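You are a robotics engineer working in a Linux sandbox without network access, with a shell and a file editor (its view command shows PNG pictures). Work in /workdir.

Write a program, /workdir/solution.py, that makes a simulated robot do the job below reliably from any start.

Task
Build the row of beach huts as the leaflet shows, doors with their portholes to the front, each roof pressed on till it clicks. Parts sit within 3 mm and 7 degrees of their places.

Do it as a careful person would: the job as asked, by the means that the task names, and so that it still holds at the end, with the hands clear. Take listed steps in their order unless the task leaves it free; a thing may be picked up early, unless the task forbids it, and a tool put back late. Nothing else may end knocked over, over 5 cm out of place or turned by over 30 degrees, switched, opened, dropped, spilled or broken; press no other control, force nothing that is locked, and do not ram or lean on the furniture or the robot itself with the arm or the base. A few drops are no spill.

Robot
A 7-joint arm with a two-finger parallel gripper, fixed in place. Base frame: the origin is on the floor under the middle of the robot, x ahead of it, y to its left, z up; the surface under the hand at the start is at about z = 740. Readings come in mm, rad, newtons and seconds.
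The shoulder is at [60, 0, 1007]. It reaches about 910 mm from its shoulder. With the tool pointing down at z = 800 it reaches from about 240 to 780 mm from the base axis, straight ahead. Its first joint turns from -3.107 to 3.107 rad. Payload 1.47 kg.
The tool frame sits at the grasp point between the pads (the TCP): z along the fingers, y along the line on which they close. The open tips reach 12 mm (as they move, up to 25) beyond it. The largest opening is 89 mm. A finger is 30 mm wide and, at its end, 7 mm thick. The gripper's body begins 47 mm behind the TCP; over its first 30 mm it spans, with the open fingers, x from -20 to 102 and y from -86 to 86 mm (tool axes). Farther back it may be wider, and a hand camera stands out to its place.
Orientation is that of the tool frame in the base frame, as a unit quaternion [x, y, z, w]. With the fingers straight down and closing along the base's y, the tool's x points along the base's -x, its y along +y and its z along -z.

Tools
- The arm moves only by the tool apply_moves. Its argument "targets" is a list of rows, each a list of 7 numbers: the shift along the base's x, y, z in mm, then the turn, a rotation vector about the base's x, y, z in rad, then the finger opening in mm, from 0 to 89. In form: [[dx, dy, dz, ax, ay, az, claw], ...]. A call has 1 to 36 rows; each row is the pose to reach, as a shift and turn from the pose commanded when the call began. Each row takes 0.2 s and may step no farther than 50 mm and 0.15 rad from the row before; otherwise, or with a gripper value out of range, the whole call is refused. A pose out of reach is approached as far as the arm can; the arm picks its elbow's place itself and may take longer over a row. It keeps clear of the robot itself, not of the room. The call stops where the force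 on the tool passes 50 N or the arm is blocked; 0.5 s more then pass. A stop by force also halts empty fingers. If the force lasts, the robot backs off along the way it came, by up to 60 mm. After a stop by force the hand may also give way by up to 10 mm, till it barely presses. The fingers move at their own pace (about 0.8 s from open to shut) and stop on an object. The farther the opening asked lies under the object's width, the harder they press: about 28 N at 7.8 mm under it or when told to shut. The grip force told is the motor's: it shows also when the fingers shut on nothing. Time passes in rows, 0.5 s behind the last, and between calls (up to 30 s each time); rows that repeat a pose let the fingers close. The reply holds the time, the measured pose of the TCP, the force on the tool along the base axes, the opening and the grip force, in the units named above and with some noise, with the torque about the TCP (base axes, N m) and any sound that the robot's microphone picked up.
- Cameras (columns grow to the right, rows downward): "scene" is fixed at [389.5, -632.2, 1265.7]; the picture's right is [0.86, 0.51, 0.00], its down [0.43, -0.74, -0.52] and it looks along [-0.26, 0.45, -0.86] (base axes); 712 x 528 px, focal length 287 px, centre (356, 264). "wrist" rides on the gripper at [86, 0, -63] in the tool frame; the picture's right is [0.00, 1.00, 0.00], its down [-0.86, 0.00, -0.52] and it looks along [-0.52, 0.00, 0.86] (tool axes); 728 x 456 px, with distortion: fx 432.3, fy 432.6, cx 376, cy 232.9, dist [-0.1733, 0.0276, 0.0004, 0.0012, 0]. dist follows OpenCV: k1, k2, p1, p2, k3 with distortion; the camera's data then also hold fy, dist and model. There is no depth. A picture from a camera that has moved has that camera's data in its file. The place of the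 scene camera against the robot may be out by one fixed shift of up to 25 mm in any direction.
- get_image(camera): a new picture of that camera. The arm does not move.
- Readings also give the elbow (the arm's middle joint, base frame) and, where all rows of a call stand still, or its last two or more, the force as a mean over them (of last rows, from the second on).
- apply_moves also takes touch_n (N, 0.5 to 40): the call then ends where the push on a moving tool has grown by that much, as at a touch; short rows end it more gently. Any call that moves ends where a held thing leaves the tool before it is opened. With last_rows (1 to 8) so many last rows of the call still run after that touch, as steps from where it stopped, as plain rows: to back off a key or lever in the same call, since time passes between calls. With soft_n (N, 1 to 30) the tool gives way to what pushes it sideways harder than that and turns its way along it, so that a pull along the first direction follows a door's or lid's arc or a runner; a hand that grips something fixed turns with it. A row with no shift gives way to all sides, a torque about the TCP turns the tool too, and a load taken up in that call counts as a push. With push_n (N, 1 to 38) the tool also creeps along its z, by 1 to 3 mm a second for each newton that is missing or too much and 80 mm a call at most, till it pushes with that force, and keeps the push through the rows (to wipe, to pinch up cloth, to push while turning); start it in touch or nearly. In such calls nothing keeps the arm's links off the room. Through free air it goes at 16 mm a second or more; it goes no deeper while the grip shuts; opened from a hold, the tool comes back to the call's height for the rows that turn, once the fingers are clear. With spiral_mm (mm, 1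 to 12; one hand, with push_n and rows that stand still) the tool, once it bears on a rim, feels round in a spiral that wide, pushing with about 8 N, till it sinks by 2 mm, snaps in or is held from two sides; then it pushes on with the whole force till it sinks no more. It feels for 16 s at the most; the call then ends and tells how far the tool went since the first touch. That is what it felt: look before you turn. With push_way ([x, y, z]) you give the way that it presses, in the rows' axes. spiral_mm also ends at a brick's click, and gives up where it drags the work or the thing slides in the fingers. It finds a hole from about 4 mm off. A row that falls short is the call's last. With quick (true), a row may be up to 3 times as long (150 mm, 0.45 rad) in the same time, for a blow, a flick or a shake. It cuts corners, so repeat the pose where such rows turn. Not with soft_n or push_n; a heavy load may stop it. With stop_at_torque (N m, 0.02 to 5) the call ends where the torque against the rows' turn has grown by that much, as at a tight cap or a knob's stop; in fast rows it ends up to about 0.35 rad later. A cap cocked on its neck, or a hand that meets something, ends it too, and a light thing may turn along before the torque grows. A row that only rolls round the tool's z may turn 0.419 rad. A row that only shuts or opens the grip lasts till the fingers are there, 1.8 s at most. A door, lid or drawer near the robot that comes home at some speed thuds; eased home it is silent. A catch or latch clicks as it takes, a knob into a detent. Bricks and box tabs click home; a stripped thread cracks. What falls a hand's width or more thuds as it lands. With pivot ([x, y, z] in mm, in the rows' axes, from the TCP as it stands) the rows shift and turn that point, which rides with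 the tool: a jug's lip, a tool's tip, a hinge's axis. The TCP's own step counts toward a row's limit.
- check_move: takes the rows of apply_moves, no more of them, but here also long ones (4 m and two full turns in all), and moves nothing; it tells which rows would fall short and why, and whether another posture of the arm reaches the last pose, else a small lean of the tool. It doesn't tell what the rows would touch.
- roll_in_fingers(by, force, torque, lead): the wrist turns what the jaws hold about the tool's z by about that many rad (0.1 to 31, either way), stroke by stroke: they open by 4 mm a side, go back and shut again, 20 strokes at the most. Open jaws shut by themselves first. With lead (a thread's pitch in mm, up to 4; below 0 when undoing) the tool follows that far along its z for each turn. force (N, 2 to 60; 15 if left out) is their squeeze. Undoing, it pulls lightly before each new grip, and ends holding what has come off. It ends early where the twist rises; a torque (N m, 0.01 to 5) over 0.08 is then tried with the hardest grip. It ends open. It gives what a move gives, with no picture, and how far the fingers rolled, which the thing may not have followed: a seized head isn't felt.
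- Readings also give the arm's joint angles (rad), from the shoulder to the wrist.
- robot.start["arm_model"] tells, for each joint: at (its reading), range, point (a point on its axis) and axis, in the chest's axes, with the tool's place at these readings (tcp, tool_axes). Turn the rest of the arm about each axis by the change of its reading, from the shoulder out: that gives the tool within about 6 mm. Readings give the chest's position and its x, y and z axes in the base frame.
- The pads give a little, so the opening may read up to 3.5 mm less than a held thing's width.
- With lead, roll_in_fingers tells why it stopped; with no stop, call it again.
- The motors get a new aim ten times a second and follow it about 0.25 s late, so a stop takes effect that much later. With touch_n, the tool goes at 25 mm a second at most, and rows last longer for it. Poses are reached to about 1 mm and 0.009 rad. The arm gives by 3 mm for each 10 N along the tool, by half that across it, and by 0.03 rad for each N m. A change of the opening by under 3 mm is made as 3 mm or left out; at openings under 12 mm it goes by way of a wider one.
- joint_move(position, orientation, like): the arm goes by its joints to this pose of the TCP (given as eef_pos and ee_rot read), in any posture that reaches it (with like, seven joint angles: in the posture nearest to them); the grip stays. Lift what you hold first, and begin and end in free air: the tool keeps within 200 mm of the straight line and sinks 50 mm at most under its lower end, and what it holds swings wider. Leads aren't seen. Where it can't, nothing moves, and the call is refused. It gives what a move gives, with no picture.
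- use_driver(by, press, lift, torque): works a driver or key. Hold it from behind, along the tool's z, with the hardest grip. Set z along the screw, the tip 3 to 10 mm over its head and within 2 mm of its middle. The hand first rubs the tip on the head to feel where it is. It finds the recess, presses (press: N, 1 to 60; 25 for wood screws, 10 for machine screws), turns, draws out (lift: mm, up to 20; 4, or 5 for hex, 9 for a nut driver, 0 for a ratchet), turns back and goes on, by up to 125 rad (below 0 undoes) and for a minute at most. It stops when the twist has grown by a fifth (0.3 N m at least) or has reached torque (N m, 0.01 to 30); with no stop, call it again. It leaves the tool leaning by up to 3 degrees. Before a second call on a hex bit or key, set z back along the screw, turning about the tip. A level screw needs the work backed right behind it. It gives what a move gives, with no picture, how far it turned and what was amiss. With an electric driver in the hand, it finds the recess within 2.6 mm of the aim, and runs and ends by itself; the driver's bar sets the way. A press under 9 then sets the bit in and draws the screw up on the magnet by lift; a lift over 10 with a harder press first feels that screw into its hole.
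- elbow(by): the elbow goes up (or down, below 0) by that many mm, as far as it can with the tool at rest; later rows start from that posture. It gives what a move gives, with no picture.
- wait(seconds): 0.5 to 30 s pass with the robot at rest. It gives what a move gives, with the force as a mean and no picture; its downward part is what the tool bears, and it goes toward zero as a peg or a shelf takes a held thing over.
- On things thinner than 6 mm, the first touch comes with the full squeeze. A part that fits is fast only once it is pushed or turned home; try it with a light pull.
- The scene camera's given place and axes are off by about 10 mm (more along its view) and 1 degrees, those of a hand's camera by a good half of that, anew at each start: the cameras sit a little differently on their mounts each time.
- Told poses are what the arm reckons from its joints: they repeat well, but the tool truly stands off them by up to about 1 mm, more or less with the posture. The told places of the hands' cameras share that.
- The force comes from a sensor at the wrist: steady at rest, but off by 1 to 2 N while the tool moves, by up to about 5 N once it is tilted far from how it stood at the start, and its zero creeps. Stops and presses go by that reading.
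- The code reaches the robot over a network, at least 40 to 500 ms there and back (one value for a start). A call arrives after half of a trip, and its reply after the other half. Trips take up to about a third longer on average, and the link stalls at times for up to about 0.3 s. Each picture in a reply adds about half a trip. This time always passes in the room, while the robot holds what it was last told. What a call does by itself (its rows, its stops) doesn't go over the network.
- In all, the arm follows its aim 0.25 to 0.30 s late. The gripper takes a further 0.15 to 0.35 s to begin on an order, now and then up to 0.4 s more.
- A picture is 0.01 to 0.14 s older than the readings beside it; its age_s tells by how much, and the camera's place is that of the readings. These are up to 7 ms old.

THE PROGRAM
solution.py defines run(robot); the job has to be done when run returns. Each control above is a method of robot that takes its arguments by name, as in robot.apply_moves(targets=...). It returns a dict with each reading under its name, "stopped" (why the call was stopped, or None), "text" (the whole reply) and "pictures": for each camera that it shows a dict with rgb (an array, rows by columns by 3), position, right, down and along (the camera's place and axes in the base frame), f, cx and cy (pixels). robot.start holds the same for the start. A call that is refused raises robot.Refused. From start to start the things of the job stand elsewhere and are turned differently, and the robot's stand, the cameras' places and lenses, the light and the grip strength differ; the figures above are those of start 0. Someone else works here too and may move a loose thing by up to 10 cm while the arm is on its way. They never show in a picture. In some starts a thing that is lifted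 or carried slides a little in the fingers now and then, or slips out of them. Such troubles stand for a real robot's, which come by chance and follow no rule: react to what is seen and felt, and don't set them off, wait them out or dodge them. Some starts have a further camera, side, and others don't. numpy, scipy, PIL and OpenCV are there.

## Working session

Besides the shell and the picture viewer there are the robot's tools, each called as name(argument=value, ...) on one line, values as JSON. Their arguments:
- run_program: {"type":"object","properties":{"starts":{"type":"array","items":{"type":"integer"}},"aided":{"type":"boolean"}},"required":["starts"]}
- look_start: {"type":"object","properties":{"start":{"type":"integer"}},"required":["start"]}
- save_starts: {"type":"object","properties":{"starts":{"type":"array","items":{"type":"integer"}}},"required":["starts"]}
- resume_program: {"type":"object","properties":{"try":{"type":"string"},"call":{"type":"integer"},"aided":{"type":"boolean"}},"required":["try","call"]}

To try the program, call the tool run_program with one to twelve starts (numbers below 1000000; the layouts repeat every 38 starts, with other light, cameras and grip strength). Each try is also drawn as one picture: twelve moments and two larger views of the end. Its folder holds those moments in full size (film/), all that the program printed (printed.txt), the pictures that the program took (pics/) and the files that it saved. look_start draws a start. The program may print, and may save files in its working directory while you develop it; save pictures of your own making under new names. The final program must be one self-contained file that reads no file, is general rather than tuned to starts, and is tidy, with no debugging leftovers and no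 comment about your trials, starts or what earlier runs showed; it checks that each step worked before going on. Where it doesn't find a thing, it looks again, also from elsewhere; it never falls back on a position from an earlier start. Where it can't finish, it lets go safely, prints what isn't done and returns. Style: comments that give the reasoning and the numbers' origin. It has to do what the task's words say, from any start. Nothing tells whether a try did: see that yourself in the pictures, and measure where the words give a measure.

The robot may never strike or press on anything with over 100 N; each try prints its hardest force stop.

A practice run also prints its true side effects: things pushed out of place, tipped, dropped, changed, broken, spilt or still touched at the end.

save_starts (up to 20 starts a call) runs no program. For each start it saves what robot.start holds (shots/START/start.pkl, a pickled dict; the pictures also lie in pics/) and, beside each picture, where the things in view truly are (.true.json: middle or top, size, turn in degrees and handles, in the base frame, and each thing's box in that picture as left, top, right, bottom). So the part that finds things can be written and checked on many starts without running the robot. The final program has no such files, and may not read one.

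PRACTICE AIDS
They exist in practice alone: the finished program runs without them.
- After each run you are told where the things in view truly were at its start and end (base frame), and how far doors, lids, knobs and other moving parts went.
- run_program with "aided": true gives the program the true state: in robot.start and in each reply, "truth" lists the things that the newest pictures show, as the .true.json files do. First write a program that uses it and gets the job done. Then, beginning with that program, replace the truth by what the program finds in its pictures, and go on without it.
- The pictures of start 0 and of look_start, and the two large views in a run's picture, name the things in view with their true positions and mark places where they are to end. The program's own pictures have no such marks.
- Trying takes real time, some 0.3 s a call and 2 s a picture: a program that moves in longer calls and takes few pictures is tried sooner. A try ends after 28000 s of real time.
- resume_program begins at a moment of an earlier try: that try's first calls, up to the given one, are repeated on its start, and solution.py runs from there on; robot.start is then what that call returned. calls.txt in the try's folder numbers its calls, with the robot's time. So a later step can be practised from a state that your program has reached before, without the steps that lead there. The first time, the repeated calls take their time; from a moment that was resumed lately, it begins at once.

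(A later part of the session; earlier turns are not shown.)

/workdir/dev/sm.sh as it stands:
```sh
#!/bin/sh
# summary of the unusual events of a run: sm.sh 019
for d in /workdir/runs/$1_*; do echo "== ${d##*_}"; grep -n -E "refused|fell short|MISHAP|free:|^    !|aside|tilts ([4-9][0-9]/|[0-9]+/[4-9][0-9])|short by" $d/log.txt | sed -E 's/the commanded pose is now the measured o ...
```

```bash
cd /workdir; ls runs | tail -8; sh dev/sm.sh 021 | cut -c1-220 | head -120
```

```text
020_start108
020_start51
020_start55
020_start60
020_start85
021_start2
021_start3
021_start4
== start2
39: MISHAP green hut: it slipped out of the fingers call 148
67: MISHAP blue hut: it couldn't be lined up call 223
113: ! stopped in row 5: the held thing left the tool; [] [ 0.2 -0.5 -0.7] 0.0 327
114: MISHAP blue door: it slipped out of the fingers call 327
124: MISHAP red door: it slipped out of the fingers call 352
173: MISHAP red door: it isn't where it was call 509
178:red door green hut: cost 4.8 tilts 40/40 w5.0 rise 18 call 517
287: MISHAP red door: it didn't go in call 692
291: free: it didn't stay as it was set down
327: MISHAP roof: it slipped out of the fingers call 777
337: ! stopped in row 5: the held thing left the tool; ['heard: thud'] [-0.3 0.4 0.6] 49.3 802
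338: MISHAP roof: it slipped out of the fingers call 802
358: ! stopped in row 13: the held thing left the tool; ['heard: thud'] [-0.5 0.1 0.9] 45.9 849
359: MISHAP roof: it slipped out of the fingers call 849
396: MISHAP finial: it slipped out of the fingers call 928
431:finial blue hut aside finial: cost 1.9 tilts 10/10 w13.0 rise 0 call 989
436:finial blue hut: cost 6.7 tilts 60/30 w13.0 rise 6 call 1010
457: MISHAP boat: it slipped out of the fingers call 1065
466: MISHAP buoy: it slipped out of the fingers call 1088
474: MISHAP parasol: the hand didn't get there call 1095
482: MISHAP parasol: it slipped out of the fingers call 1117
495: ! stopped in row 18: the held thing left the tool; ['heard: thud'] [-0.9 -0.3 1.3] 6.1 1137
496: MISHAP gull: it slipped out of the fingers call 1137
525:gull aside gull: cost 8.7 tilts 0/0 w14.0 rise 0 call 1199
530:gull aside gull: cost 7.7 tilts 40/50 w14.0 rise 0 call 1219
539: MISHAP gull: it slipped out of the fingers call 1258
543:gull aside gull: cost 3.9 tilts 3/20 w14.0 rise 0 call 1265
548:gull aside gull: cost 7.4 tilts 40/50 w14.0 rise 0 call 1287
571: refused 1 [ 0.07 -0.67 -0.3 2.68 -0.43 1.02 -1.95] [-0.84 -0.83 0. 2.82 0.09 0.96 2.72] it found no way there; nothing moved
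572: refused 0 [-0.4 -0.75 -0.14 2.75 -0.15 1. 0.38] [-0.84 -0.83 0. 2.82 0.09 0.96 2.72] it found no way there; nothing moved
573: refused 1 [-0.4 -0.75 -0.14 2.75 -0.15 1. 0.37] [-0.84 -0.83 0. 2.82 0.09 0.96 2.72] it found no way there; nothing moved
574: refused 0 [-0.4 -0.75 -0.14 2.75 -0.15 1. 0.37] [-0.62 -0.79 -0.07 2.79 -0.03 0.98 1.54] it found no way there; nothing moved
575: refused 1 [-0.4 -0.75 -0.14 2.75 -0.15 1. 0.37] [-0.84 -0.83 0. 2.82 0.09 0.96 2.72] it found no way there; nothing moved
576: refused 0 [-0.4 -0.75 -0.14 2.75 -0.15 1. 0.37] [-0.62 -0.79 -0.07 2.79 -0.03 0.98 1.54] it found no way there; nothing moved
577: refused 1 [-0.4 -0.75 -0.14 2.75 -0.15 1. 0.37] [-0.84 -0.83 0. 2.82 0.09 0.96 2.72] it found no way there; nothing moved
578: refused 0 [-0.4 -0.75 -0.14 2.75 -0.15 1. 0.37] [-0.62 -0.79 -0.07 2.79 -0.03 0.98 1.54] it found no way there; nothing moved
579: refused 1 [-0.36 -0.78 -0.13 2.51 -0.14 1.27 0.38] [-0.85 -0.86 0. 2.57 0.08 1.23 2.73] it found no way there; nothing moved
580: refused 0 [-0.36 -0.78 -0.13 2.51 -0.14 1.27 0.38] [-0.6 -0.82 -0.07 2.54 -0.03 1.25 1.55] it found no way there; nothing mov
581: refused 1 [-0.36 -0.78 -0.13 2.51 -0.14 1.27 0.38] [-0.84 -0.83 0. 2.82 0.09 0.96 2.72] it found no way there; nothing moved
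582: refused 0 [-0.36 -0.78 -0.13 2.51 -0.14 1.27 0.38] [-0.6 -0.81 -0.07 2.66 -0.02 1.12 1.55] it found no way there; nothing mov
583: refused 1 [-0.36 -0.78 -0.13 2.51 -0.14 1.27 0.38] [-0.84 -0.83 0. 2.82 0.09 0.96 2.72] it found no way there; nothing moved
584: refused 0 [-0.36 -0.78 -0.13 2.51 -0.14 1.27 0.38] [-0.6 -0.81 -0.07 2.66 -0.02 1.12 1.55] it found no way there; nothing mov
585: refused 1 [-0.33 -0.73 -0.13 2.22 -0.13 1.5 0.37] [-0.85 -0.86 0. 2.57 0.08 1.23 2.73] it found no way there; nothing moved
586: refused 0 [-0.33 -0.73 -0.13 2.22 -0.13 1.5 0.37] [-0.59 -0.79 -0.06 2.4 -0.03 1.37 1.55] it found no way there; nothing move
587: refused 1 [-0.32 -0.61 -0.12 1.87 -0.12 1.73 0.36] [-0.85 -0.86 0. 2.57 0.08 1.23 2.73] it found no way there; nothing moved
588: refused 0 [-0.32 -0.61 -0.12 1.87 -0.12 1.73 0.36] [-0.58 -0.73 -0.06 2.22 -0.02 1.48 1.54] it found no way there; nothing mo
589: refused 1 [ 0.24 -1.22 -0.77 2.74 -0.9 1.42 -2. ] [-1.11 -0.77 0. 2.78 0.15 0.97 2.41] it found no way there; nothing moved
590: refused 0 [ 0.24 -1.22 -0.77 2.74 -0.9 1.42 -2. ] [-0.44 -1. -0.39 2.76 -0.37 1.2 0.2 ] it found no way there; nothing moved
591: refused 1 [ 0.24 -1.22 -0.77 2.74 -0.9 1.42 -2. ] [-1.11 -0.77 0. 2.78 0.15 0.97 2.41] it found no way there; nothing moved
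592: refused 0 [ 0.24 -1.22 -0.77 2.74 -0.9 1.42 -2. ] [-0.44 -1. -0.39 2.76 -0.37 1.2 0.2 ] it found no way there; nothing moved
593: refused 1 [ 0.24 -1.22 -0.77 2.74 -0.9 1.42 -2. ] [-1.11 -0.77 0. 2.78 0.15 0.97 2.41] it found no way there; nothing moved
594: refused 0 [ 0.24 -1.22 -0.77 2.74 -0.9 1.42 -2. ] [-0.44 -1. -0.39 2.76 -0.37 1.2 0.2 ] it found no way there; nothing moved
595: refused 1 [ 0.24 -1.22 -0.77 2.74 -0.9 1.42 -2. ] [-1.11 -0.77 0. 2.78 0.15 0.97 2.41] it found no way there; nothing moved
596: refused 0 [ 0.24 -1.22 -0.77 2.74 -0.9 1.42 -2. ] [-0.44 -1. -0.39 2.76 -0.37 1.2 0.2 ] it found no way there; nothing moved
597: refused 1 [ 0.24 -1.22 -0.77 2.74 -0.9 1.42 -2. ] [-1.11 -0.77 0. 2.78 0.15 0.97 2.41] it found no way there; nothing moved
598: refused 0 [ 0.24 -1.22 -0.77 2.74 -0.9 1.42 -2. ] [-0.44 -1. -0.39 2.76 -0.37 1.2 0.2 ] it found no way there; nothing moved
599: refused 1 [ 0.24 -1.22 -0.77 2.74 -0.9 1.42 -2. ] [-1.11 -0.77 0. 2.78 0.15 0.97 2.41] it found no way there; nothing moved
600: refused 0 [ 0.24 -1.22 -0.77 2.74 -0.9 1.42 -2. ] [-0.44 -1. -0.39 2.76 -0.37 1.2 0.2 ] it found no way there; nothing moved
== start3
35: MISHAP green hut: it slipped out of the fingers call 138
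60: MISHAP blue hut: it couldn't be lined up call 194
69: MISHAP green hut: it isn't where it was call 218
75: MISHAP blue hut: it isn't where it was call 230
120: MISHAP blue door: it slipped out of the fingers call 327
150:blue door yellow hut aside blue door: cost 2.6 tilts 0/0 w53 rise 0 call 388
155: MISHAP blue door: it didn't stay as it was set down call 408
160:blue door yellow hut: cost 6.0 tilts 30/60 w5.0 rise 18 call 416
277: MISHAP blue door: it didn't go in call 604
318: MISHAP roof: it slipped out of the fingers call 695
370: MISHAP finial: it slipped out of the fingers call 802
405:finial blue hut: cost 5.2 tilts 41/30 w13.0 rise 5 call 881
424: MISHAP boat: it slipped out of the fingers call 925
433: MISHAP buoy: it slipped out of the fingers call 950
442: MISHAP parasol: it slipped out of the fingers call 972
462: MISHAP gull: it slipped out of the fingers call 1021
== start4
33: MISHAP green hut: it slipped out of the fingers call 130
47: ! stopped in row 11: the held thing left the tool; ['heard: thud'] [-0.3 0.1 -0.1] 43.9 167
48: MISHAP blue hut: it slipped out of the fingers call 167
96: MISHAP blue door: it slipped out of the fingers call 266
126:blue door yellow hut aside blue door: cost 5.5 tilts 14/0 w43.0 rise 0 call 328
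129: ! stopped in row 11: the held thing left the tool; ['heard: thud'] [-0.2 -0.3 0.1] 34.8 341
130: MISHAP blue door: it slipped out of the fingers call 341
134:blue door yellow hut aside blue door: cost 12.1 tilts 10/80 w43.0 rise 0 call 349
137: refused 1 [-0.65 -0.08 0.43 2.38 -0.17 0.75 -2.02] [ 0.45 0.24 0. 2.42 -1.56 1.38 2.65] it found no way there; nothing moved
140: MISHAP blue door: it didn't stay as it was set down call 374
145:blue door yellow hut aside blue door: cost 10.4 tilts 10/80 w43.0 rise 0 call 384
148: MISHAP blue door: the hand was stopped on its way call 395
189: MISHAP roof: it slipped out of the fingers call 491
211: ! stopped in row 3: the held thing left the tool; [] [-0.9 -0.5 0.6] 48.4 536
212: MISHAP roof: it slipped out of the fingers call 536
264: ! None ['heard: thud'] [-0.9 -0.4 0.2] 17.7 640
265: MISHAP finial: it slipped out of the fingers call 641
295:finial blue hut aside finial: cost 1.6 tilts 2/6 w13.0 rise 0 call 697
298: ! stopped in row 3: the held thing left the tool; [] [-0.9 -0.8 0.1] 4.7 707
299: MISHAP finial: it slipped out of the fingers call 707
304:finial blue hut aside finial: cost 5.7 tilts 10/10 w13.0 rise 0 call 721
309:finial blue hut: cost 7.2 tilts 60/30 w13.0 rise 6 call 743
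328: MISHAP boat: it slipped out of the fingers call 790
329: refused 1 [-0.73 -0.17 2.53 1.99 0.12 0.97 2.9 ] [-1.79 0.07 0. 2.05 0. 1.02 1.97] it found no way there; nothing moved
338: ! None ['heard: thud'] [-0.9 -0.6 -0.2] 31.7 837
339: MISHAP parasol: it slipped out of the fingers call 837
348: refused 1 [-1.39 -0.44 0.52 2.51 0.25 1.04 -0.77] [-0.84 -0.85 0. 2.81 0. 1.18 -2.67] it found no way there; nothing moved
349: refused 0 [-1.09 -0.64 0.24 2.66 0.12 1.11 -1.71] [-0.84 -0.85 0. 2.81 0. 1.18 -2.67] it found no way there; nothing moved
350: refused 1 [-1.06 -0.64 0.21 2.66 0.09 1.11 -1.69] [-0.84 -0.85 0. 2.81 0. 1.18 -2.67] it found no way there; nothing moved
351: refused 0 [-0.9 -0.74 0.07 2.73 0.02 1.14 -2.15] [-0.84 -0.85 0. 2.81 0. 1.18 -2.67] it found no way there; nothing moved
352: refused 1 [-0.9 -0.74 0.07 2.73 0.02 1.14 -2.15] [-0.84 -0.85 0. 2.81 0. 1.18 -2.67] it found no way there; nothing moved
353: refused 0 [-0.9 -0.74 0.07 2.73 0.02 1.14 -2.15] [-0.87 -0.79 0.03 2.77 0.01 1.16 -2.41] it found no way there; nothing moved
354: refused 1 [-0.85 -0.74 0.02 2.73 -0.01 1.14 -2.12] [-0.84 -0.85 0. 2.81 0. 1.18 -2.67] it found no way there; nothing moved
355: refused 0 [-0.85 -0.74 0.02 2.73 -0.01 1.14 -2.12] [-0.85 -0.79 0.01 2.77 -0.01 1.16 -2.39] it found no way there; nothing mo
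356: refused 1 [-0.85 -0.74 0.02 2.73 -0.01 1.14 -2.12] [-0.86 -0.76 0.02 2.49 -0.01 1.41 -2.13] it found no way there; nothing mo
357: refused 0 [-0.85 -0.74 0.02 2.73 -0.01 1.14 -2.12] [-0.86 -0.75 0.02 2.61 -0.01 1.28 -2.13] it found no way there; nothing mo
358: refused 1 [-0.82 -0.74 -0.01 2.73 -0.04 1.14 -2.1 ] [-0.84 -0.85 0. 2.81 0. 1.18 -2.67] it found no way there; nothing moved
359: refused 0 [-0.82 -0.74 -0.01 2.73 -0.04 1.14 -2.1 ] [-0.83 -0.79 -0. 2.77 -0.02 1.16 -2.38] it found no way there; nothing mo
360: refused 1 [-0.82 -0.74 -0.01 2.73 -0.04 1.14 -2.1 ] [-0.84 -0.85 0. 2.81 0. 1.18 -2.67] it found no way there; nothing moved
361: refused 0 [-0.82 -0.74 -0.01 2.73 -0.04 1.14 -2.1 ] [-0.83 -0.79 -0. 2.77 -0.02 1.16 -2.38] it found no way there; nothing mo
362: refused 1 [-0.82 -0.74 -0.01 2.73 -0.04 1.14 -2.1 ] [-0.82 -0.76 -0.01 2.49 -0.03 1.41 -2.11] it found no way there; nothing 
363: refused 0 [-0.82 -0.74 -0.01 2.73 -0.04 1.14 -2.1 ] [-0.82 -0.75 -0.01 2.61 -0.04 1.28 -2.1 ] it found no way there; nothing 
364: refused 1 [-0.82 -0.74 -0.01 2.73 -0.04 1.14 -2.1 ] [-0.82 -0.76 -0.01 2.49 -0.03 1.41 -2.11] it found no way there; nothing 
```

```bash
cd /workdir; wc -l src/*.py; cat src/j_job.py
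```

```text
   158 src/a_geom.py
   220 src/b_kit.py
   231 src/c_see.py
   291 src/d_find.py
   241 src/e_arm.py
   179 src/f_room.py
   297 src/g_survey.py
   253 src/h_plan.py
   243 src/i_build.py
   234 src/j_job.py
  2347 total

# ----------------------------------------------------------------------------------------
# The job
# ----------------------------------------------------------------------------------------


class Builder:
    TRIES = 12    # moves for one step; a part that lies badly may take four of them to be stood up

    def __init__(self, robot):
        self.room = Room(robot)
        self.arm, self.survey = self.room.arm, Survey(self.room)
        self.hand = Hand(self.room, self.survey)
        self.steps = []

    def build(self):
        leaflet = stages(*self.survey.bearings())
        self.steps = [step for stage in leaflet for step in stage]
        self.survey.take_stock()
        for _ in range(2):
            for stage in leaflet:
                self.work(stage)
            if self.inspect():
                break

    def due(self, stage):
        return [s for s in stage if not s.body and s.tries < self.TRIES and (not s.host or s.host.body)]

    def work(self, stage):
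        """Does a stage. Parts that aren't found or can't be taken are looked for anew, twice."""
        for again in range(3):
            if again and self.due(stage):
                for part in [p for p in self.room.loose if any(step.takes(p) for step in self.due(stage))]:
                    self.survey.forget(part)
                self.survey.search(Survey.NEAR + Survey.FAR)
            while self.advance(stage):
                pass

    def goals(self, step):
        """The poses in which a part sits right, one for each of its turns that look alike."""
        seat, folds = (step.host.body if step.host else self.room.beach).T @ step.seat, KINDS[step.kind].folds
        return [seat @ pose(turn=2 * math.pi * i / folds * EZ) for i in range(folds)]

    def seat_of(self, step, part):
        """The goal at which a part is seen to sit, well within the task's 3 mm and 7 degrees; or None."""
        goal = min(self.goals(step), key=lambda goal: norm(turn_between(goal, part.T)))
        turn = swing(EZ, part.T[:3, 2]) if KINDS[step.kind].round else turn_between(goal, part.T)
        off = (part.middle - part.at(goal).middle) * (1, 1, 1)
        log("    sits", (off @ goal[:3, :3]).round(1), (turn / DEG).round(1)) if norm(off) < 30 else None #D
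        return goal if norm(off) < 2.3 and norm(turn) < 5.5 * DEG else None

    def choose(self, steps):
        """The next move as (step, plan, whether it only sets the part down elsewhere), or None."""
        room = self.room
        pairs = [(step, Planner(room, part)) for part in room.loose
                 for step in [s for s in steps if s.takes(part)][:1]]
        pairs.sort(key=lambda pair: (pair[0].tries, steps.index(pair[0])))
        # Parts that are easy to get at go first, which makes room for the others.
        for limit in (2.6, 4.5, 7.5):
            for step, planner in pairs:
                plan = planner.plan(self.goals(step), KINDS[step.kind].drop, limit)
                if plan:
                    return step, plan, False
        for step, planner in pairs:
            plan = planner.aside()
            # An awkward plan is better than setting a part aside once more without standing it up.
            if not plan or step.parked and plan.goal[2, 2] < planner.part.T[2, 2] + 0.3:
                direct = planner.plan(self.goals(step), KINDS[step.kind].drop, 12)
                if direct:
                    return step, direct, False
            if plan:
                return step, plan, True
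        # What can't be got at may be hemmed in by another part.
        for step, planner in pairs:
            for other in sorted(room.loose, key=lambda p: norm(p.middle - planner.part.middle))[1:4]:
                plan = norm(other.middle - planner.part.middle) < 90 and Planner(room, other).aside()
                if plan:
                    return step, plan, True
        return None

    def advance(self, stage):
        """Moves one part on; tells whether there may be more to do in this stage."""
        steps = self.due(stage)
        for step, part in itertools.product(steps, self.room.loose):
            if step.takes(part) and self.accept(step, part):
                return True
        move = steps and self.choose(steps)
        if not move:
            return False
        step, plan, aside = move
        step.tries, step.parked = step.tries + 1, aside
        log(f"{step}{' aside ' + str(plan.part) if aside else ''}: cost {plan.cost:.1f} tilts {math.acos(-plan.pick.T[2,2].clip(-1,1))/DEG:.0f}/{math.acos(-plan.place.T[2,2].clip(-1,1))/DEG:.0f} w{plan.grasp.width} rise {plan.rise:.0f} call {CALLS[0]} view {len(LOG)}") #D
        try:
            if self.hand.pick(plan):
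                self.hand.set_aside(plan) if aside else self.place(step, plan)
        except Mishap as mishap:
            print(f"{plan.part}: {mishap}.")
            log(f"  MISHAP {plan.part}: {mishap} call {CALLS[0]} view {len(LOG)}") #D
            self.room.shunned += [plan.pick.T, plan.place.T]
            self.hand.free()
            self.arm.claw = self.arm.opening
            self.arm.shift(30 * EZ, 10)
            self.arm.claw = OPEN
            self.survey.review(self.hand.trouble)
        return True

    def sight(self, step, plan):
        """Fits the held part and its seat in one picture, so that the arm's own errors cancel,
        and plans anew on that. Tells also whether the beach was still where it had been."""
        view, held = self.hand.look()
        still = self.survey.check_beach([view], [held])
        if still and step.host:    # it has half a millimetre of play on its own seat
            host = step.host.body
            others = [body for body in self.room.built if body is not host]
            old = host.middle #D
            met = refine(host, [view], others + [held], (0.5, 0.5, 0.1, 0.001, 0.001, 0.01), (4, 3))
            log("    host", (host.middle - old).round(1), f"{met:.2f}", len(host.edges[1])) #D
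            if met < 0.15 and len(host.edges[1]) > 60:    # with fewer edges it is hidden
                raise Mishap(f"the {host} isn't as it was built")
        goals = sorted(self.goals(step), key=lambda goal: norm(turn_between(goal, plan.goal)))
        # A plan that is under way isn't dropped for a hair's breadth: the last stretch goes by touch.
        for margin, choice in ((0, goals[:1]), (-0.8, goals[:1]), (0, goals)):
            plan = self.hand.planner(margin).plan(choice, KINDS[step.kind].drop)
            if plan:
                return plan, still
        raise Mishap("it can't be put in as it is held")

    def line_up(self, step, plan):
        """Sights the part from high over its seat and then from 5 mm, and again while the aim changes."""
        room, arm, depth, close = self.room, self.arm, KINDS[step.kind].depth, False
        for _ in range(7):
            mouth = shifted(plan.place.T, (depth - plan.rise) * EZ)
            if close:
                self.hand.carry(arm.line(pose(np.r_[mouth[:2, 3], arm.aim[2, 3]], mouth[:3, :3])))
                if arm.creep(shifted(mouth, 5 * EZ), 25):
                    arm.shift(5 * EZ)
                self.hand.carry(None)
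            else:
                self.hand.carry(not room.travel(shifted(mouth, 35 * EZ), plan.postures[1]))
            last, (plan, still) = plan, self.sight(step, plan)
            change = norm((plan.goal @ plan.grasp.H - last.goal @ last.grasp.H)[:3, 3])
            change += 30 * norm(turn_between(plan.place.T, last.place.T))
            if still and close and change < 2.5:
                return plan
            if close and change > 6:
                self.hand.carry(arm.shift(25 * EZ))
            close = still and change <= 6
        raise Mishap("it couldn't be lined up")

    def place(self, step, plan):
        room, arm, hand, depth = self.room, self.arm, self.hand, KINDS[step.kind].depth
        hand.trouble, clicks = plan.goal[:3, 3], arm.clicks
        for ring in (1, 2, 3):
            plan = self.line_up(step, plan)
            # A roof meets its catch half way down its plug.
            if hand.insert(plan.place.T, depth - plan.rise, ring, depth / 2 * (step.kind == "roof")):
                break
            hand.carry(arm.line(shifted(arm.aim, (plan.place.T[2, 3] + depth + 15 - arm.aim[2, 3]) * EZ), 5))
        else:
            raise Mishap("it didn't go in")
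        part = hand.let_go(plan.place.opening, plan.place.way, plan.goal)
        if step.kind == "roof":
            step.clicked = arm.clicks > clicks or hand.press(part)
        # One view may mistake the part's distance, so views from all round have the last word.
        if self.survey.confirm(part, [room.view()]) and self.accept(step, part):
            return
        part.T, views = plan.goal, self.survey.around(plan.goal[:3, 3], 230)
        if not (views and self.survey.check_beach(views, [part]) and self.survey.confirm(part, views)
                and self.accept(step, part)):
            raise Mishap("it doesn't sit right")

    def accept(self, step, part):
        """Counts a step as done if this part is seen to sit right, and a roof has clicked."""
        goal = self.seat_of(step, part)
        if goal is None:
            return False
        if step.kind == "roof" and not step.clicked:
            step.clicked = self.hand.press(part.at(goal))
            if not step.clicked:
                return False
        if not KINDS[step.kind].round:
            part.T = goal
        else:
            part.T = pose(goal[:3, 3], heading(part.T[:3, 0]) * EZ)
        self.room.loose.remove(part)
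        self.room.built.append(part)
        step.body = part
        return True

    def inspect(self):
        """Looks the whole model over; a part that isn't there any more is to be done again."""
        room, survey, sound = self.room, self.survey, True
        self.arm.claw = OPEN
        views = [survey.look((x, 0, 35), turn, 270, 12) for x, turn in ((-70, -20), (0, 20), (70, -20), (70, 20))]
        views = [view for view in views if view]
        if not views or not survey.check_beach(views, room.loose):
            return False
        for step in reversed(self.steps):
            part = step.body
            if not part or survey.shows(part, views) or survey.shows(part, survey.around(part.middle, 230)):
                continue
            if not any(other.host is step and other.body for other in self.steps):
                print(f"{step}: it is no longer in its place.")
                room.built.remove(part)
                survey.missing.append(part)
                step.body, sound = None, False
                survey.review(part.middle)
        return sound

    def finish(self):
        """Lets go of what may be held and lifts the hand well clear."""
        room, arm = self.room, self.arm
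        self.hand.free()
        arm.claw = arm.opening
        arm.shift(np.clip(room.table + 260 - arm.T[2, 3], 0, 200) * EZ)


def run(robot):
    np.set_printoptions(precision=2, suppress=True) #D
    import pickle #D
    for name in ("apply_moves", "joint_move", "get_image", "wait"): #D
        def counted(f=getattr(robot, name), **k): #D
            r = f(**k); CALLS[0] += 1; return r #D
        setattr(robot, name, counted) #D
    builder = Builder(robot)
    try:
        builder.build()
    except (GiveUp, robot.Refused) as reason:
        print(f"Stopped: {reason}.")
    finally:
        pickle.dump(LOG, open("views.pkl", "wb")); import resource; log("peak MB", resource.getrusage(0).ru_maxrss // 1024, "cpu", round(resource.getrusage(0).ru_utime)) #D
        builder.finish()
    undone = [str(step) for step in builder.steps if not step.body] if builder.steps else ["anything"]
    print(f"Not done: {'; '.join(undone)}." if undone else "The row of beach huts is built.")
```

```bash
cd /workdir; cat src/e_arm.py src/f_room.py
```

```text
# ----------------------------------------------------------------------------------------
# The arm: its joints, the room that it takes up, and its moves
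# ----------------------------------------------------------------------------------------

# The wrist camera's nominal place on the tool, from the robot's description.
CAMERA = pose((86.4, 0, -63.4), Rotation.from_matrix(
    np.array([[0, 1, 0], [-0.856, 0, -0.517], [-0.517, 0, 0.856]]).T).as_matrix())
OPEN = 89.0

# A finger: its tip at the origin, the pad's face in the plane y = 0.
FINGER = Shape([("black", box(both(15), (0, 7), (-40, 0))),
                ("black", box(both(8), (0, 13.6), (-40, -8.3)))], 3.0)


def tip_reach(opening):
    """How far the finger tips stand beyond the TCP: the fingers swing on a parallel linkage."""
    return float(np.interp(opening, (14, 25, 40, 55, 70, 89), (25.2, 25.0, 24.1, 22.0, 18.9, 12.1)))


def finger_poses(opening):
    return [pose(turn=a * EZ) @ pose((0, opening / 2, tip_reach(opening))) for a in (0, math.pi)]


def balls(centres, radius):
    return np.c_[centres, np.full(len(centres), radius)]


def filled(xs, ys, zs, radius):
    """Balls that fill a block."""
    spans = [np.linspace(a + 0.65 * radius, b - 0.65 * radius, math.ceil((b - a) / radius) - 1)
             for a, b in (xs, ys, zs)]
    return balls(box(*spans), radius)


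def moved(T, solid):
    return np.c_[apply(T, solid[:, :3]), solid[:, 3]]


HAND_BODY = np.vstack([
    filled(both(21), both(51), (-100, -47), 12), filled(both(32), both(51), (-160, -90), 18),
    filled((-54, -25), both(16), (-113, -80), 10), filled((73, 108), both(14), (-100, -55), 10),
    filled((30, 108), both(16), (-165, -95), 14), balls(np.linspace(-165 * EZ, -280 * EZ, 7), 43)])


@functools.lru_cache(None)
def hand_balls(opening):
    """The hand as rows of (x, y, z, radius) in the tool frame."""
    tip, elbow = tip_reach(opening), 48 + 0.36 * opening
    link = np.linspace((0, opening / 2 + 6, tip - 44), (0, elbow, tip - 64), 7)
    link = np.vstack([link, np.linspace(link[-1], (0, 45, -85), 5)])
    fingers = [balls(apply(T, FINGER.skin), 0) for T in finger_poses(opening)]
    return np.vstack([*fingers, balls(link, 10), balls(link * (1, -1, 1), 10), HAND_BODY])


def pointing_down(yaw):
    """Tool axes with the fingers straight down and the camera looking towards yaw."""
    return np.array([-level(yaw), level(yaw + math.pi / 2), -EZ]).T


class Kinematics:
    """The joints as robot.start tells them."""

    def __init__(self, start):
        model = start["arm_model"]
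        chest = pose(start["chest position"], np.array(start["chest axes"]).T)
        self.zero = np.array(model["at"])
        self.low, self.high = np.array(model["range"]).T
        # Where its elbow or its wrist would be stretched straight, the arm swings the elbow down and round.
        self.low[[3, 5]] = 0.35
        self.points = apply(chest, model["point"])
        self.axes = unit(np.array(model["axis"]) @ chest[:3, :3].T)
        self.tool = chest @ pose(model["tcp"], Rotation.from_matrix(np.array(model["tool_axes"]).T).as_matrix())
        self.shoulder = self.points[0]

    def forward(self, q):
        """For rows of joint angles: the tool's poses, and each joint's point and axis."""
        T, points, axes = np.tile(np.eye(4), (len(q), 1, 1)), [], []
        for point, axis, angle in zip(self.points, self.axes, (q - self.zero).T[..., None, None]):
            points.append(T[:, :3, :3] @ point + T[:, :3, 3])
            axes.append(T[:, :3, :3] @ axis)
            K = np.cross(np.eye(3), axis)
            T[:, :3, :3] = T[:, :3, :3] @ (np.eye(3) + np.sin(angle) * K + (1 - np.cos(angle)) * (K @ K))
            T[:, :3, 3] = points[-1] - T[:, :3, :3] @ point
        return T @ self.tool, np.stack(points, 1), np.stack(axes, 1)

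    def solve(self, T, q):
        """Takes rows of joint angles to the pose T, or each to its own, with the elbow's swivel kept.

        Returns them with their least distance from a joint limit, below 0 where T isn't reached.
        """
        q, free = np.array(q, float), [0, 1, 3, 4, 5, 6]
        for _ in range(22):
            tool, points, axes = self.forward(q)
            miss = np.c_[(T[..., :3, 3] - tool[:, :3, 3]) / 300, Rotation.from_matrix(
                T[..., :3, :3] @ tool[:, :3, :3].transpose(0, 2, 1)).as_rotvec()]
            if norm(miss).max() < 1e-4:
                break
            J = np.concatenate([np.cross(axes, tool[:, None, :3, 3] - points) / 300, axes], 2)[:, free]
            step = np.linalg.solve(J @ J.transpose(0, 2, 1) + 1e-3 * np.eye(6), J @ miss[..., None])[..., 0]
            q[:, free] += step / np.maximum(1, abs(step).max(1) / 0.6)[:, None]
            q[:, 3] = np.clip(q[:, 3], 0.2, 2.85)    # neither folded flat nor stretched straight
        q = (q + math.pi) % (2 * math.pi) - math.pi
        return q, np.where(norm(miss) < 2e-3, np.minimum(q - self.low, self.high - q).min(1), -1)

    def draw_in(self, poses, like):
        """The poses, each drawn in as far as a bent elbow demands, and their joints; or two Nones."""
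        poses = np.array(poses)
        for _ in range(8):
            joints, margin = self.solve(poses, like)
            short = (margin < 0) | (joints[:, 3] < 0.5)
            if not short.any():
                return poses, joints
            poses[short, :2, 3] -= 12 * unit(poses[short, :2, 3] - self.shoulder[:2])
        return None, None

    def postures(self, T):
        """Joint angles that reach T with room to spare, as (cost, angles), the plainest first."""
        wrist = apply(T, -247 * EZ) - self.shoulder
        if norm(wrist) > 725:
            return []
        swivels = (0, 0.3, -0.3, 0.6, -0.6, 0.9, -0.9)
        wrists = [(0, 1.3)] + [(1.3, 1.2), (-1.3, 1.2), (2.5, 1), (-2.5, 1)] * int(T[2, 2] > -0.8)
        q, margin = self.solve(T, [(heading(wrist) - 0.6 * s, 0.3, s, 1.3, roll, bend, 0)
                                   for s in swivels for roll, bend in wrists])
        cost = abs(q[:, 2]) + 0.2 * abs(q[:, 4]) + 6 * np.maximum(0, 0.35 - margin)
        return [(cost[i], q[i]) for i in cost.argsort() if margin[i] > 0.1]

    def forearm(self, q):
        """Balls round the links from the elbow to the wrist."""
        points = self.forward(q[None])[1][0]
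        return balls(np.vstack([np.linspace(points[3], points[5], 9),
                                np.linspace(points[5], points[6], 4)]), 58)


class Arm:
    """The robot's controls, with the newest readings kept.

    T is the tool's pose as the wrist camera's data tell it, since all things are measured by
    that camera; the tool's own reading stands off it by up to a millimetre. The arm comes to rest
    within half a millimetre of its aim, now on this side and now on that, so moves are reckoned
    from the aim, which follows the readings only slowly.
    """

    def __init__(self, robot):
        self.robot, self.kinematics = robot, Kinematics(robot.start)
        self.claw = OPEN
        self.mount = np.eye(4)    # from the wrist camera's told place to its true one
        self.offset = np.zeros(3)
        self.clicks = 0
        self._note(robot.start)
        self.aim = self.T

    def _note(self, reply):
        self.T = pose(reply["eef_pos"] + self.offset, Rotation.from_quat(reply["ee_rot"]).as_matrix())
        self.joints, self.opening = np.array(reply["joint angles"]), reply["gripper_width"]
        self.force = np.array(reply["force"])
        self.clicks += bool(re.search("heard:.*(snap|click)", reply["text"]))
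        if "heard" in reply["text"] or (reply["stopped"] and "as was asked" not in reply["stopped"]): log("    !", reply["stopped"], re.findall("heard:.*", reply["text"]), self.force, self.opening, CALLS[0]) #D
        return reply["stopped"]

    def _reckon(self, aim):
        if not self.is_at(aim, 2.5):
            self.aim = self.T
        elif norm(self.force) > 2.5:    # a contact holds the tool off its aim
            self.aim = aim
        else:
            self.aim = shifted(turned(aim, 0.25 * turn_between(aim, self.T), aim[:3, 3]),
                               0.25 * (self.T - aim)[:3, 3])

    def rows(self, poses, **options):
        """Runs one row for each pose; tells why the call was stopped, or None."""
        start = self.aim
        steps = [np.r_[(T - start)[:3, 3], turn_between(start, T), self.claw].tolist() for T in poses]
        stopped, aim = self._note(self.robot.apply_moves(targets=steps, **options)), poses[-1]
        if stopped or "push_n" in options:    # the aim stays on its line, as far along as the tool got
            along = unit((aim - start)[:3, 3]) if stopped else start[:3, 2]
            aim = shifted(aim, along * (along @ (self.T - aim)[:3, 3]))
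        self._reckon(aim)
        return stopped

    def follow(self, poses, pace=35.0, **options):
        """Goes straight from pose to pose, by pace mm a row at most; tells why it was stopped, or None."""
        way = [self.aim]
        for T in poses:
            last = way[-1]
            step = np.r_[(T - last)[:3, 3], turn_between(last, T)]
            count = math.ceil(max(norm(step[:3]) / pace, norm(step[3:]) / 0.13, 1))
            way += [shifted(turned(last, s * step[3:], last[:3, 3]), s * step[:3])
                    for s in np.arange(1, count + 1) / count]
        way = way[1:] + way[-1:] * (0 if options else 2)    # two rows more let the arm settle
        while way:
            # A call's turns are rotation vectors, which must stay short of half a turn.
            batch = list(itertools.takewhile(lambda T: norm(turn_between(self.aim, T)) < 2.6, way[:36]))
            stopped = self.rows(batch, **options)
            way = way[len(batch):]
            if stopped or not self.is_at(batch[-1], 2.5) and way:
                return stopped or "fell short"
        return None

    def line(self, T, pace=35.0):
        return self.follow([T], pace)

    def shift(self, by, pace=35.0):
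        return self.line(shifted(self.aim, by), pace)

    def creep(self, T, speed=3.5, touch=3.0):
        """Goes to T at so many mm a second, but stops at a touch; tells whether there was one."""
        return bool(self.follow([T], 0.2 * speed, touch_n=touch))

    def press(self, force):
        self.rows([self.aim] * 8, push_n=force, soft_n=2)

    def jump(self, T, q, splits=1):
        """Goes to T by the joints; tells whether it got there."""
        try:
            self._note(self.robot.joint_move(
                position=(T[:3, 3] - self.offset).tolist(), like=q.tolist(),
                orientation=Rotation.from_matrix(T[:3, :3]).as_quat().tolist()))
        except self.robot.Refused as refusal:
            log("    refused", splits, self.joints, q, str(refusal)[:200]) #D
            # A move that swings far off the straight line is refused; its halves swing less.
            middle = (self.joints + q) / 2
            return (splits > 0 and self.jump(self.kinematics.forward(middle[None])[0][0], middle, splits - 1)
                    and self.jump(T, q, splits - 1))
        self._reckon(T)
        return self.is_at(T, 8)

    def is_at(self, T, within=4.0):
        return norm((self.T - T)[:3, 3]) < within and norm(turn_between(self.T, T)) < 0.01 * within

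    def grip(self, claw):
        self.claw = float(np.clip(claw, 0, OPEN))
        self.rows([self.aim] * 3)

    def picture(self):
        picture = self.robot.get_image(camera="wrist")["pictures"]["wrist"]
        T = camera_pose(picture) @ inverse(CAMERA)
        change = (T - self.T)[:3, 3]
        self.T, self.aim, self.offset = T, shifted(self.aim, change), self.offset + change
        return picture

# ----------------------------------------------------------------------------------------
# The room: what stands where, and getting about in it
# ----------------------------------------------------------------------------------------


def clearance(solids, bodies, cap=12.0):
    """The least gap between bodies and each set of balls in solids, told up to cap."""
    flat = solids.reshape(-1, 4)
    gap = np.full(len(flat), cap)
    low, high = (flat[:, :3] - flat[:, 3:]).min(0) - cap, (flat[:, :3] + flat[:, 3:]).max(0) + cap
    for body in bodies:
        corners = apply(body.T, body.shape.all)
        a, b = corners.min(0), corners.max(0)
        if (a < high).all() and (b > low).all():
            near = np.flatnonzero((abs(flat[:, :3] - (a + b) / 2) - (b - a) / 2).max(1) < flat[:, 3] + cap)
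            gap[near] = np.minimum(gap[near], body.distance(flat[near, :3]) - flat[near, 3])
    return gap.reshape(solids.shape[:-1]).min(-1)


LOG = [] #D
class Room:
    """The things as they were last seen, and the arm among them."""

    def __init__(self, robot):
        self.arm = Arm(robot)
        self.table = 740.0    # its height as the task tells it, until it has been felt
        self.balance = None
        self.beach = self.leaflet = None
        self.trays, self.loose, self.built = [], [], []
        self.held = None      # a Body, posed in the tool's frame
        self.shunned = []     # tool poses from plans that went amiss

    @property
    def furniture(self):
        return [b for b in (self.beach, self.leaflet, *self.trays) if b]

    @property
    def bodies(self):
        return self.furniture + self.built + self.loose

    def view(self, show_held=False):
        """A new picture from the wrist camera; what the hand holds is masked unless it is asked for."""
        arm = self.arm
        picture = arm.picture()
        balance = table_tone(picture)
        if self.balance is None:
            self.balance = balance
        view = View(picture, (0, 0, 4.7) if self.balance is None else self.balance, arm.mount)
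        view.own_balance = balance
        view.blinds = [Body("finger", FINGER, arm.T @ T) for T in finger_poses(arm.opening)]
        if self.held and not show_held:
            view.blinds.append(self.held.at(arm.T @ self.held.T))
        LOG.append((cv2.imencode(".jpg", view.rgb.astype(np.uint8), (1, 97))[1], {k: x for k, x in view.__dict__.items() if k not in ("rgb", "blinds")}, [b.T for b in view.blinds[:2]], arm.T, CALLS[0], [(b.kind, b.colour, b.T) for b in self.bodies], self.held and (self.held.kind, self.held.colour, self.held.T))) #D
        return view

    def move_beach(self, T):
        """Notes that the beach stands at T, and what is built on it with it."""
        change, self.beach.T = T @ inverse(self.beach.T), T
        for body in self.built:
            body.T = change @ body.T

    def ground(self, part):
        """Lifts a part out of the table or a tray, into which a fit may have sunk it a little."""
        corners, floor = apply(part.T, part.shape.all), self.table
        low = corners[corners[:, 2].argmin()]
        for tray in self.trays:
            if (abs(apply(inverse(tray.T), low)) < (133, 128, 3)).all():
                floor = tray.T[2, 3]
        part.T = shifted(part.T, max(0, floor - low[2]) * EZ)

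    def load(self):
        """Balls round the hand and what it holds, in the tool's frame."""
        hand = hand_balls(round(self.arm.opening))
        hand = np.vstack([hand[hand[:, 3] == 0][::7] + (0, 0, 0, 3), hand[hand[:, 3] > 0]])
        if self.held is None:
            return hand
        return np.vstack([hand, balls(apply(self.held.T, self.held.shape.skin[::15]), 3)])

    def room_at(self, poses, load, joints=(), cap=30.0):
        """The least gap between anything and the load at these poses, or the arm at these joints."""
        solid = np.vstack([moved(T, load) for T in poses] + [self.arm.kinematics.forearm(q) for q in joints])
        return min(clearance(solid, self.bodies, cap), (solid[:, 2] - solid[:, 3]).min() - self.table)

    def travel(self, T, q):
        """Takes the tool to T, a pose in free air, in the posture q; tells whether it got there."""
        arm, load = self.arm, self.load()
        way = self._low_way(T, q, load)
        if way:
            if arm.follow(way, 45):
                return False
            if arm.is_at(T):
                return True
            log("    low way fell short", arm.joints, q) #D
        # joint_move may sink by 50 mm, so it is begun and ended that far over the things.
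        ceiling = 50 + max(apply(b.T, b.shape.all)[:, 2].max() for b in self.bodies if b is not self.leaflet)

        def raised(P):
            solid = moved(P, load)
            return shifted(P, max(0, ceiling - (solid[:, 2] - solid[:, 3]).min()) * EZ)

        if raised(arm.T)[2, 3] > arm.T[2, 3] + 3:
            above, _ = arm.kinematics.draw_in([raised(arm.T)], [arm.joints])
            if above is None or arm.follow([shifted(arm.aim, 15 * EZ), above[0]]):
                return False
        for stops in self._routes(raised(T), q, load):
            if all(arm.jump(*stop) for stop in stops):
                return not arm.follow([shifted(T, min(15, max(0, (arm.T - T)[2, 3])) * EZ), T])
        return False

    def _low_way(self, T, q, load):
        """Poses that lead to T 20 mm over the things with the elbow as it is; None if that won't do."""
        arm, kinematics = self.arm, self.arm.kinematics
        (end,), (margin,) = kinematics.solve(T, [np.r_[q[:2], arm.joints[2], q[3:]]])
        change = abs(end - arm.joints)
        if margin < 0.12 or change[4] > 1.2:
            return None
        count = 3 + int(max(norm(T[:3, 3] - arm.T[:3, 3]) / 35, change.max() / 0.12))
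        line = np.linspace(arm.joints, end, count)
        arc, least = kinematics.forward(line)[0], min(21, self.room_at([arm.T, T], load)) - 1
        arc[0], arc[-1] = arm.T, T
        # The straight way is tried before the joints' own arc, since it stays over the table.
        for free, lift in itertools.product((0, 2), (None, 0, 20, 40, 70, 100)):
            poses = arc.copy()
            poses[:, free:3, 3] = np.linspace(arm.T[free:3, 3], T[free:3, 3], count)
            if lift is not None:
                poses[:, 2, 3] = max(arm.T[2, 3], T[2, 3]) + lift
            way, joints = kinematics.draw_in(poses, line)
            if way is None or abs(np.diff(joints, axis=0)).max() > 0.4 or self.room_at([], load, joints[::3]) < 12:
                continue
            legs = [*np.linspace(arm.T, way[0], 4), *np.linspace(way[-1], T, 4)]
            if self.room_at(way, load) > (least if lift is None else 20) and self.room_at(legs, load) > least / 2:
                # A pose given twice keeps its corner from being cut.
                return [*way[1:], T] if lift is None else [way[0], *way, way[-1], T]
        return None

    def _routes(self, T, q, load):
        """Lists of (pose, joints) that lead to T clear of the leaflet, the most direct first."""
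        arm, kinematics = self.arm, self.arm.kinematics

        def stop(P, like, radius=np.inf, lift=0):
            out = (P[:3, 3] - kinematics.shoulder) * (1, 1, 0)
            poses, joints = kinematics.draw_in([shifted(P, lift * EZ - max(0, norm(out) - radius) * unit(out))], [like])
            return poses is not None and (poses[0], joints[0])

        # Drawing in takes the hand off the table, where a part that slips is lost; so it comes last.
        end = stop(T, q)
        for first, last, *detour in ((0, 0), (1, 0, 560), (0, 1, 560), (1, 1, 560), (1, 1, 560, 90),
                                     (1, 0, 450), (0, 1, 450), (1, 1, 450, 90), (1, 1, 330, 90)):
            stops = [stop(arm.T, arm.joints, *detour)] * first + [stop(T, q, *detour)] * last + [end]
            if all(stops):
                joints = [arm.joints] + [s[1] for s in stops]
                way = np.vstack([np.linspace(a, b, 14)[1:] for a, b in zip(joints, joints[1:])])
                ends = min(self.room_at([P], load, [j]) for P, j in (end, (arm.T, arm.joints)))
                if self.room_at(kinematics.forward(way)[0], load, way[::3]) > min(25, ends - 5):
                    yield stops

    def look_at(self, point, yaw, distance, lean=0.0):
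        """A view of a point towards about that yaw, or None; the tool leans out where reach is short."""
        load, options = self.load(), []
        across = np.cross(unit((point - self.arm.kinematics.shoulder) * (1, 1, 0)), EZ)
        for turn, tilt in itertools.product((0, 15, -15, 30, -30, 50, -50), (0, 12, 24, 36, -12)):
            R = pose(turn=tilt * DEG * across) @ pose(turn=pointing_down(yaw + turn * DEG)) @ pose(turn=-lean * EY)
            options.append((abs(turn) / 30 + abs(tilt) / 15, (R @ CAMERA)[:3, :3]))
        found = []
        for cost, R in sorted(options, key=lambda o: o[0]):
            if found and cost > min(f[0] for f in found):
                break
            for back in range(0, 100, 20):
                T = pose(point - (distance + back) * R[:, 2], R) @ inverse(CAMERA)
                if self.room_at([T], load) > 20:
                    found += [(cost + back / 50 + c, T, q) for c, q in self.arm.kinematics.postures(T)[:1]
                              if self.room_at([], load, [q]) > 20]
                    break
        for _, T, q in sorted(found, key=lambda f: f[0])[:2]:
            if self.travel(T, q):
                return self.view()
        return None
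```

```bash
cd /workdir; cat runs/021_start4/printed.txt | tail -30; grep -v refused runs/021_start4/log.txt | sed -n '335,420p' | cut -c1-170
```

```text
green hut: it slipped out of the fingers.
blue hut: it slipped out of the fingers.
blue door: it slipped out of the fingers.
blue door: it slipped out of the fingers.
blue door: it didn't stay as it was set down.
blue door: the hand was stopped on its way.
roof: it slipped out of the fingers.
roof: it slipped out of the fingers.
finial: it slipped out of the fingers.
finial: it slipped out of the fingers.
boat: it slipped out of the fingers.
parasol: it slipped out of the fingers.
buoy: it slipped out of the fingers.
gull: it slipped out of the fingers.
blue door on the yellow hut: it is no longer in its place.
green door on the blue hut: it is no longer in its place.
Not done: blue door on the yellow hut; green door on the blue hut; parasol.
SABOTAGE parasol
    ! None ['heard: thud'] [-0.9 -0.6 -0.2] 31.7 837
  MISHAP parasol: it slipped out of the fingers call 837 view 192
    beach [ 0.3 -0.  -0.4] 0.32
found boat [-87. -46.  11.] 16 2.3 0.47
missing parasol
missing parasol
missing parasol
missing parasol
missing parasol
missing parasol
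missing parasol
missing parasol
missing parasol
missing parasol
missing parasol
missing parasol
missing parasol
missing parasol
missing parasol
missing parasol
missing parasol
    sits [7.6 1.  7.2] [-15.5  -5.2  10.5]
buoy: cost 4.0 tilts 11/40 w32.4 rise 2 call 955 view 242
    seen buoy [-0.3 -0.1  0.9] [-0.   0.1 -0.2] 2.6 0.66
    grip 32.5 32.4 [-0.6 -0.6 -0.4] [ 0.3 -0.6  0.4]
SABOTAGE buoy
  MISHAP buoy: it slipped out of the fingers call 969 view 244
    beach [-0.1 -0.1 -0.4] 0.31
    seen boat [-0.   0.1 -0.6] [0.  0.  0.1] 2.3 0.50
found buoy [-22. -47.   4.] 0 2.3 0.63
missing parasol
missing parasol
missing parasol
missing parasol
missing parasol
missing parasol
missing parasol
missing parasol
missing parasol
missing parasol
missing parasol
missing parasol
missing parasol
missing parasol
missing parasol
missing parasol
missing parasol
    sits [7.4 1.  6.9] [-15.5  -5.2  10.6]
    sits [-0.4 -0.4 -0.8] [-0. -0.  0.]
    sits [7.4 1.  6.9] [-15.5  -5.2  10.6]
gull: cost 3.8 tilts 30/30 w14.0 rise 0 call 1086 view 295
    seen gull [-0.2 -0.  -0.4] [ 0.  -0.  -1.4] 2.3 0.27
    grip 14.0 14.0 [-0.5 -0.8 -0.6] [-0.6  0.1 -0.4]
SABOTAGE gull
  MISHAP gull: it slipped out of the fingers call 1102 view 297
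    beach [ 0.1 -0.   0.4] 0.37
found gull [110. -40.  28.] 0 1.6 0.27
missing parasol
missing parasol
missing parasol
missing parasol
missing parasol
missing parasol
missing parasol
missing parasol
missing parasol
missing parasol
missing parasol
missing parasol
missing parasol
missing parasol
missing parasol
missing parasol
missing parasol
    sits [7.5 0.9 6.6] [-15.5  -5.2  10.7]
    sits [-6.5  6.6  7.8] [ 0.   0.  -0.5]
gull: cost 2.5 tilts 20/20 w14.0 rise 0 call 1220 view 348
    seen gull [ 0.2 -0.2  0.5] [0.  0.  1.2] 1.8 0.29
    grip 14.0 14.0 [-0.1 -0.8 -0.5] [0.2 0.  0.3]
    held [-0.2 -0.  -0.1] 0.1 1.4 0.36* | [-0.1 -0.2  1.5] -0.1 1.4 0.22 | [-0.9 -0.1  1.9] 1.0 1.3 0.16 | 
    beach [0.3 0.  0.2] 0.40
    held [-0. -0.  0.] 0.0 1.4 0.35* | [-0.  -0.1  0. ] 0.0 1.4 0.27 | [-0.7 -0.   1.5] 0.4 1.3 0.16 | 
    beach [-0.3  0.1 -0. ] 0.33
    tap [0. 0.] left 1.7 of 8.0 [-0.3 -0.7 -0.7] [-0.2  0.2]
    in: left -1.2 [-0.3 -0.7 -0.7]
```

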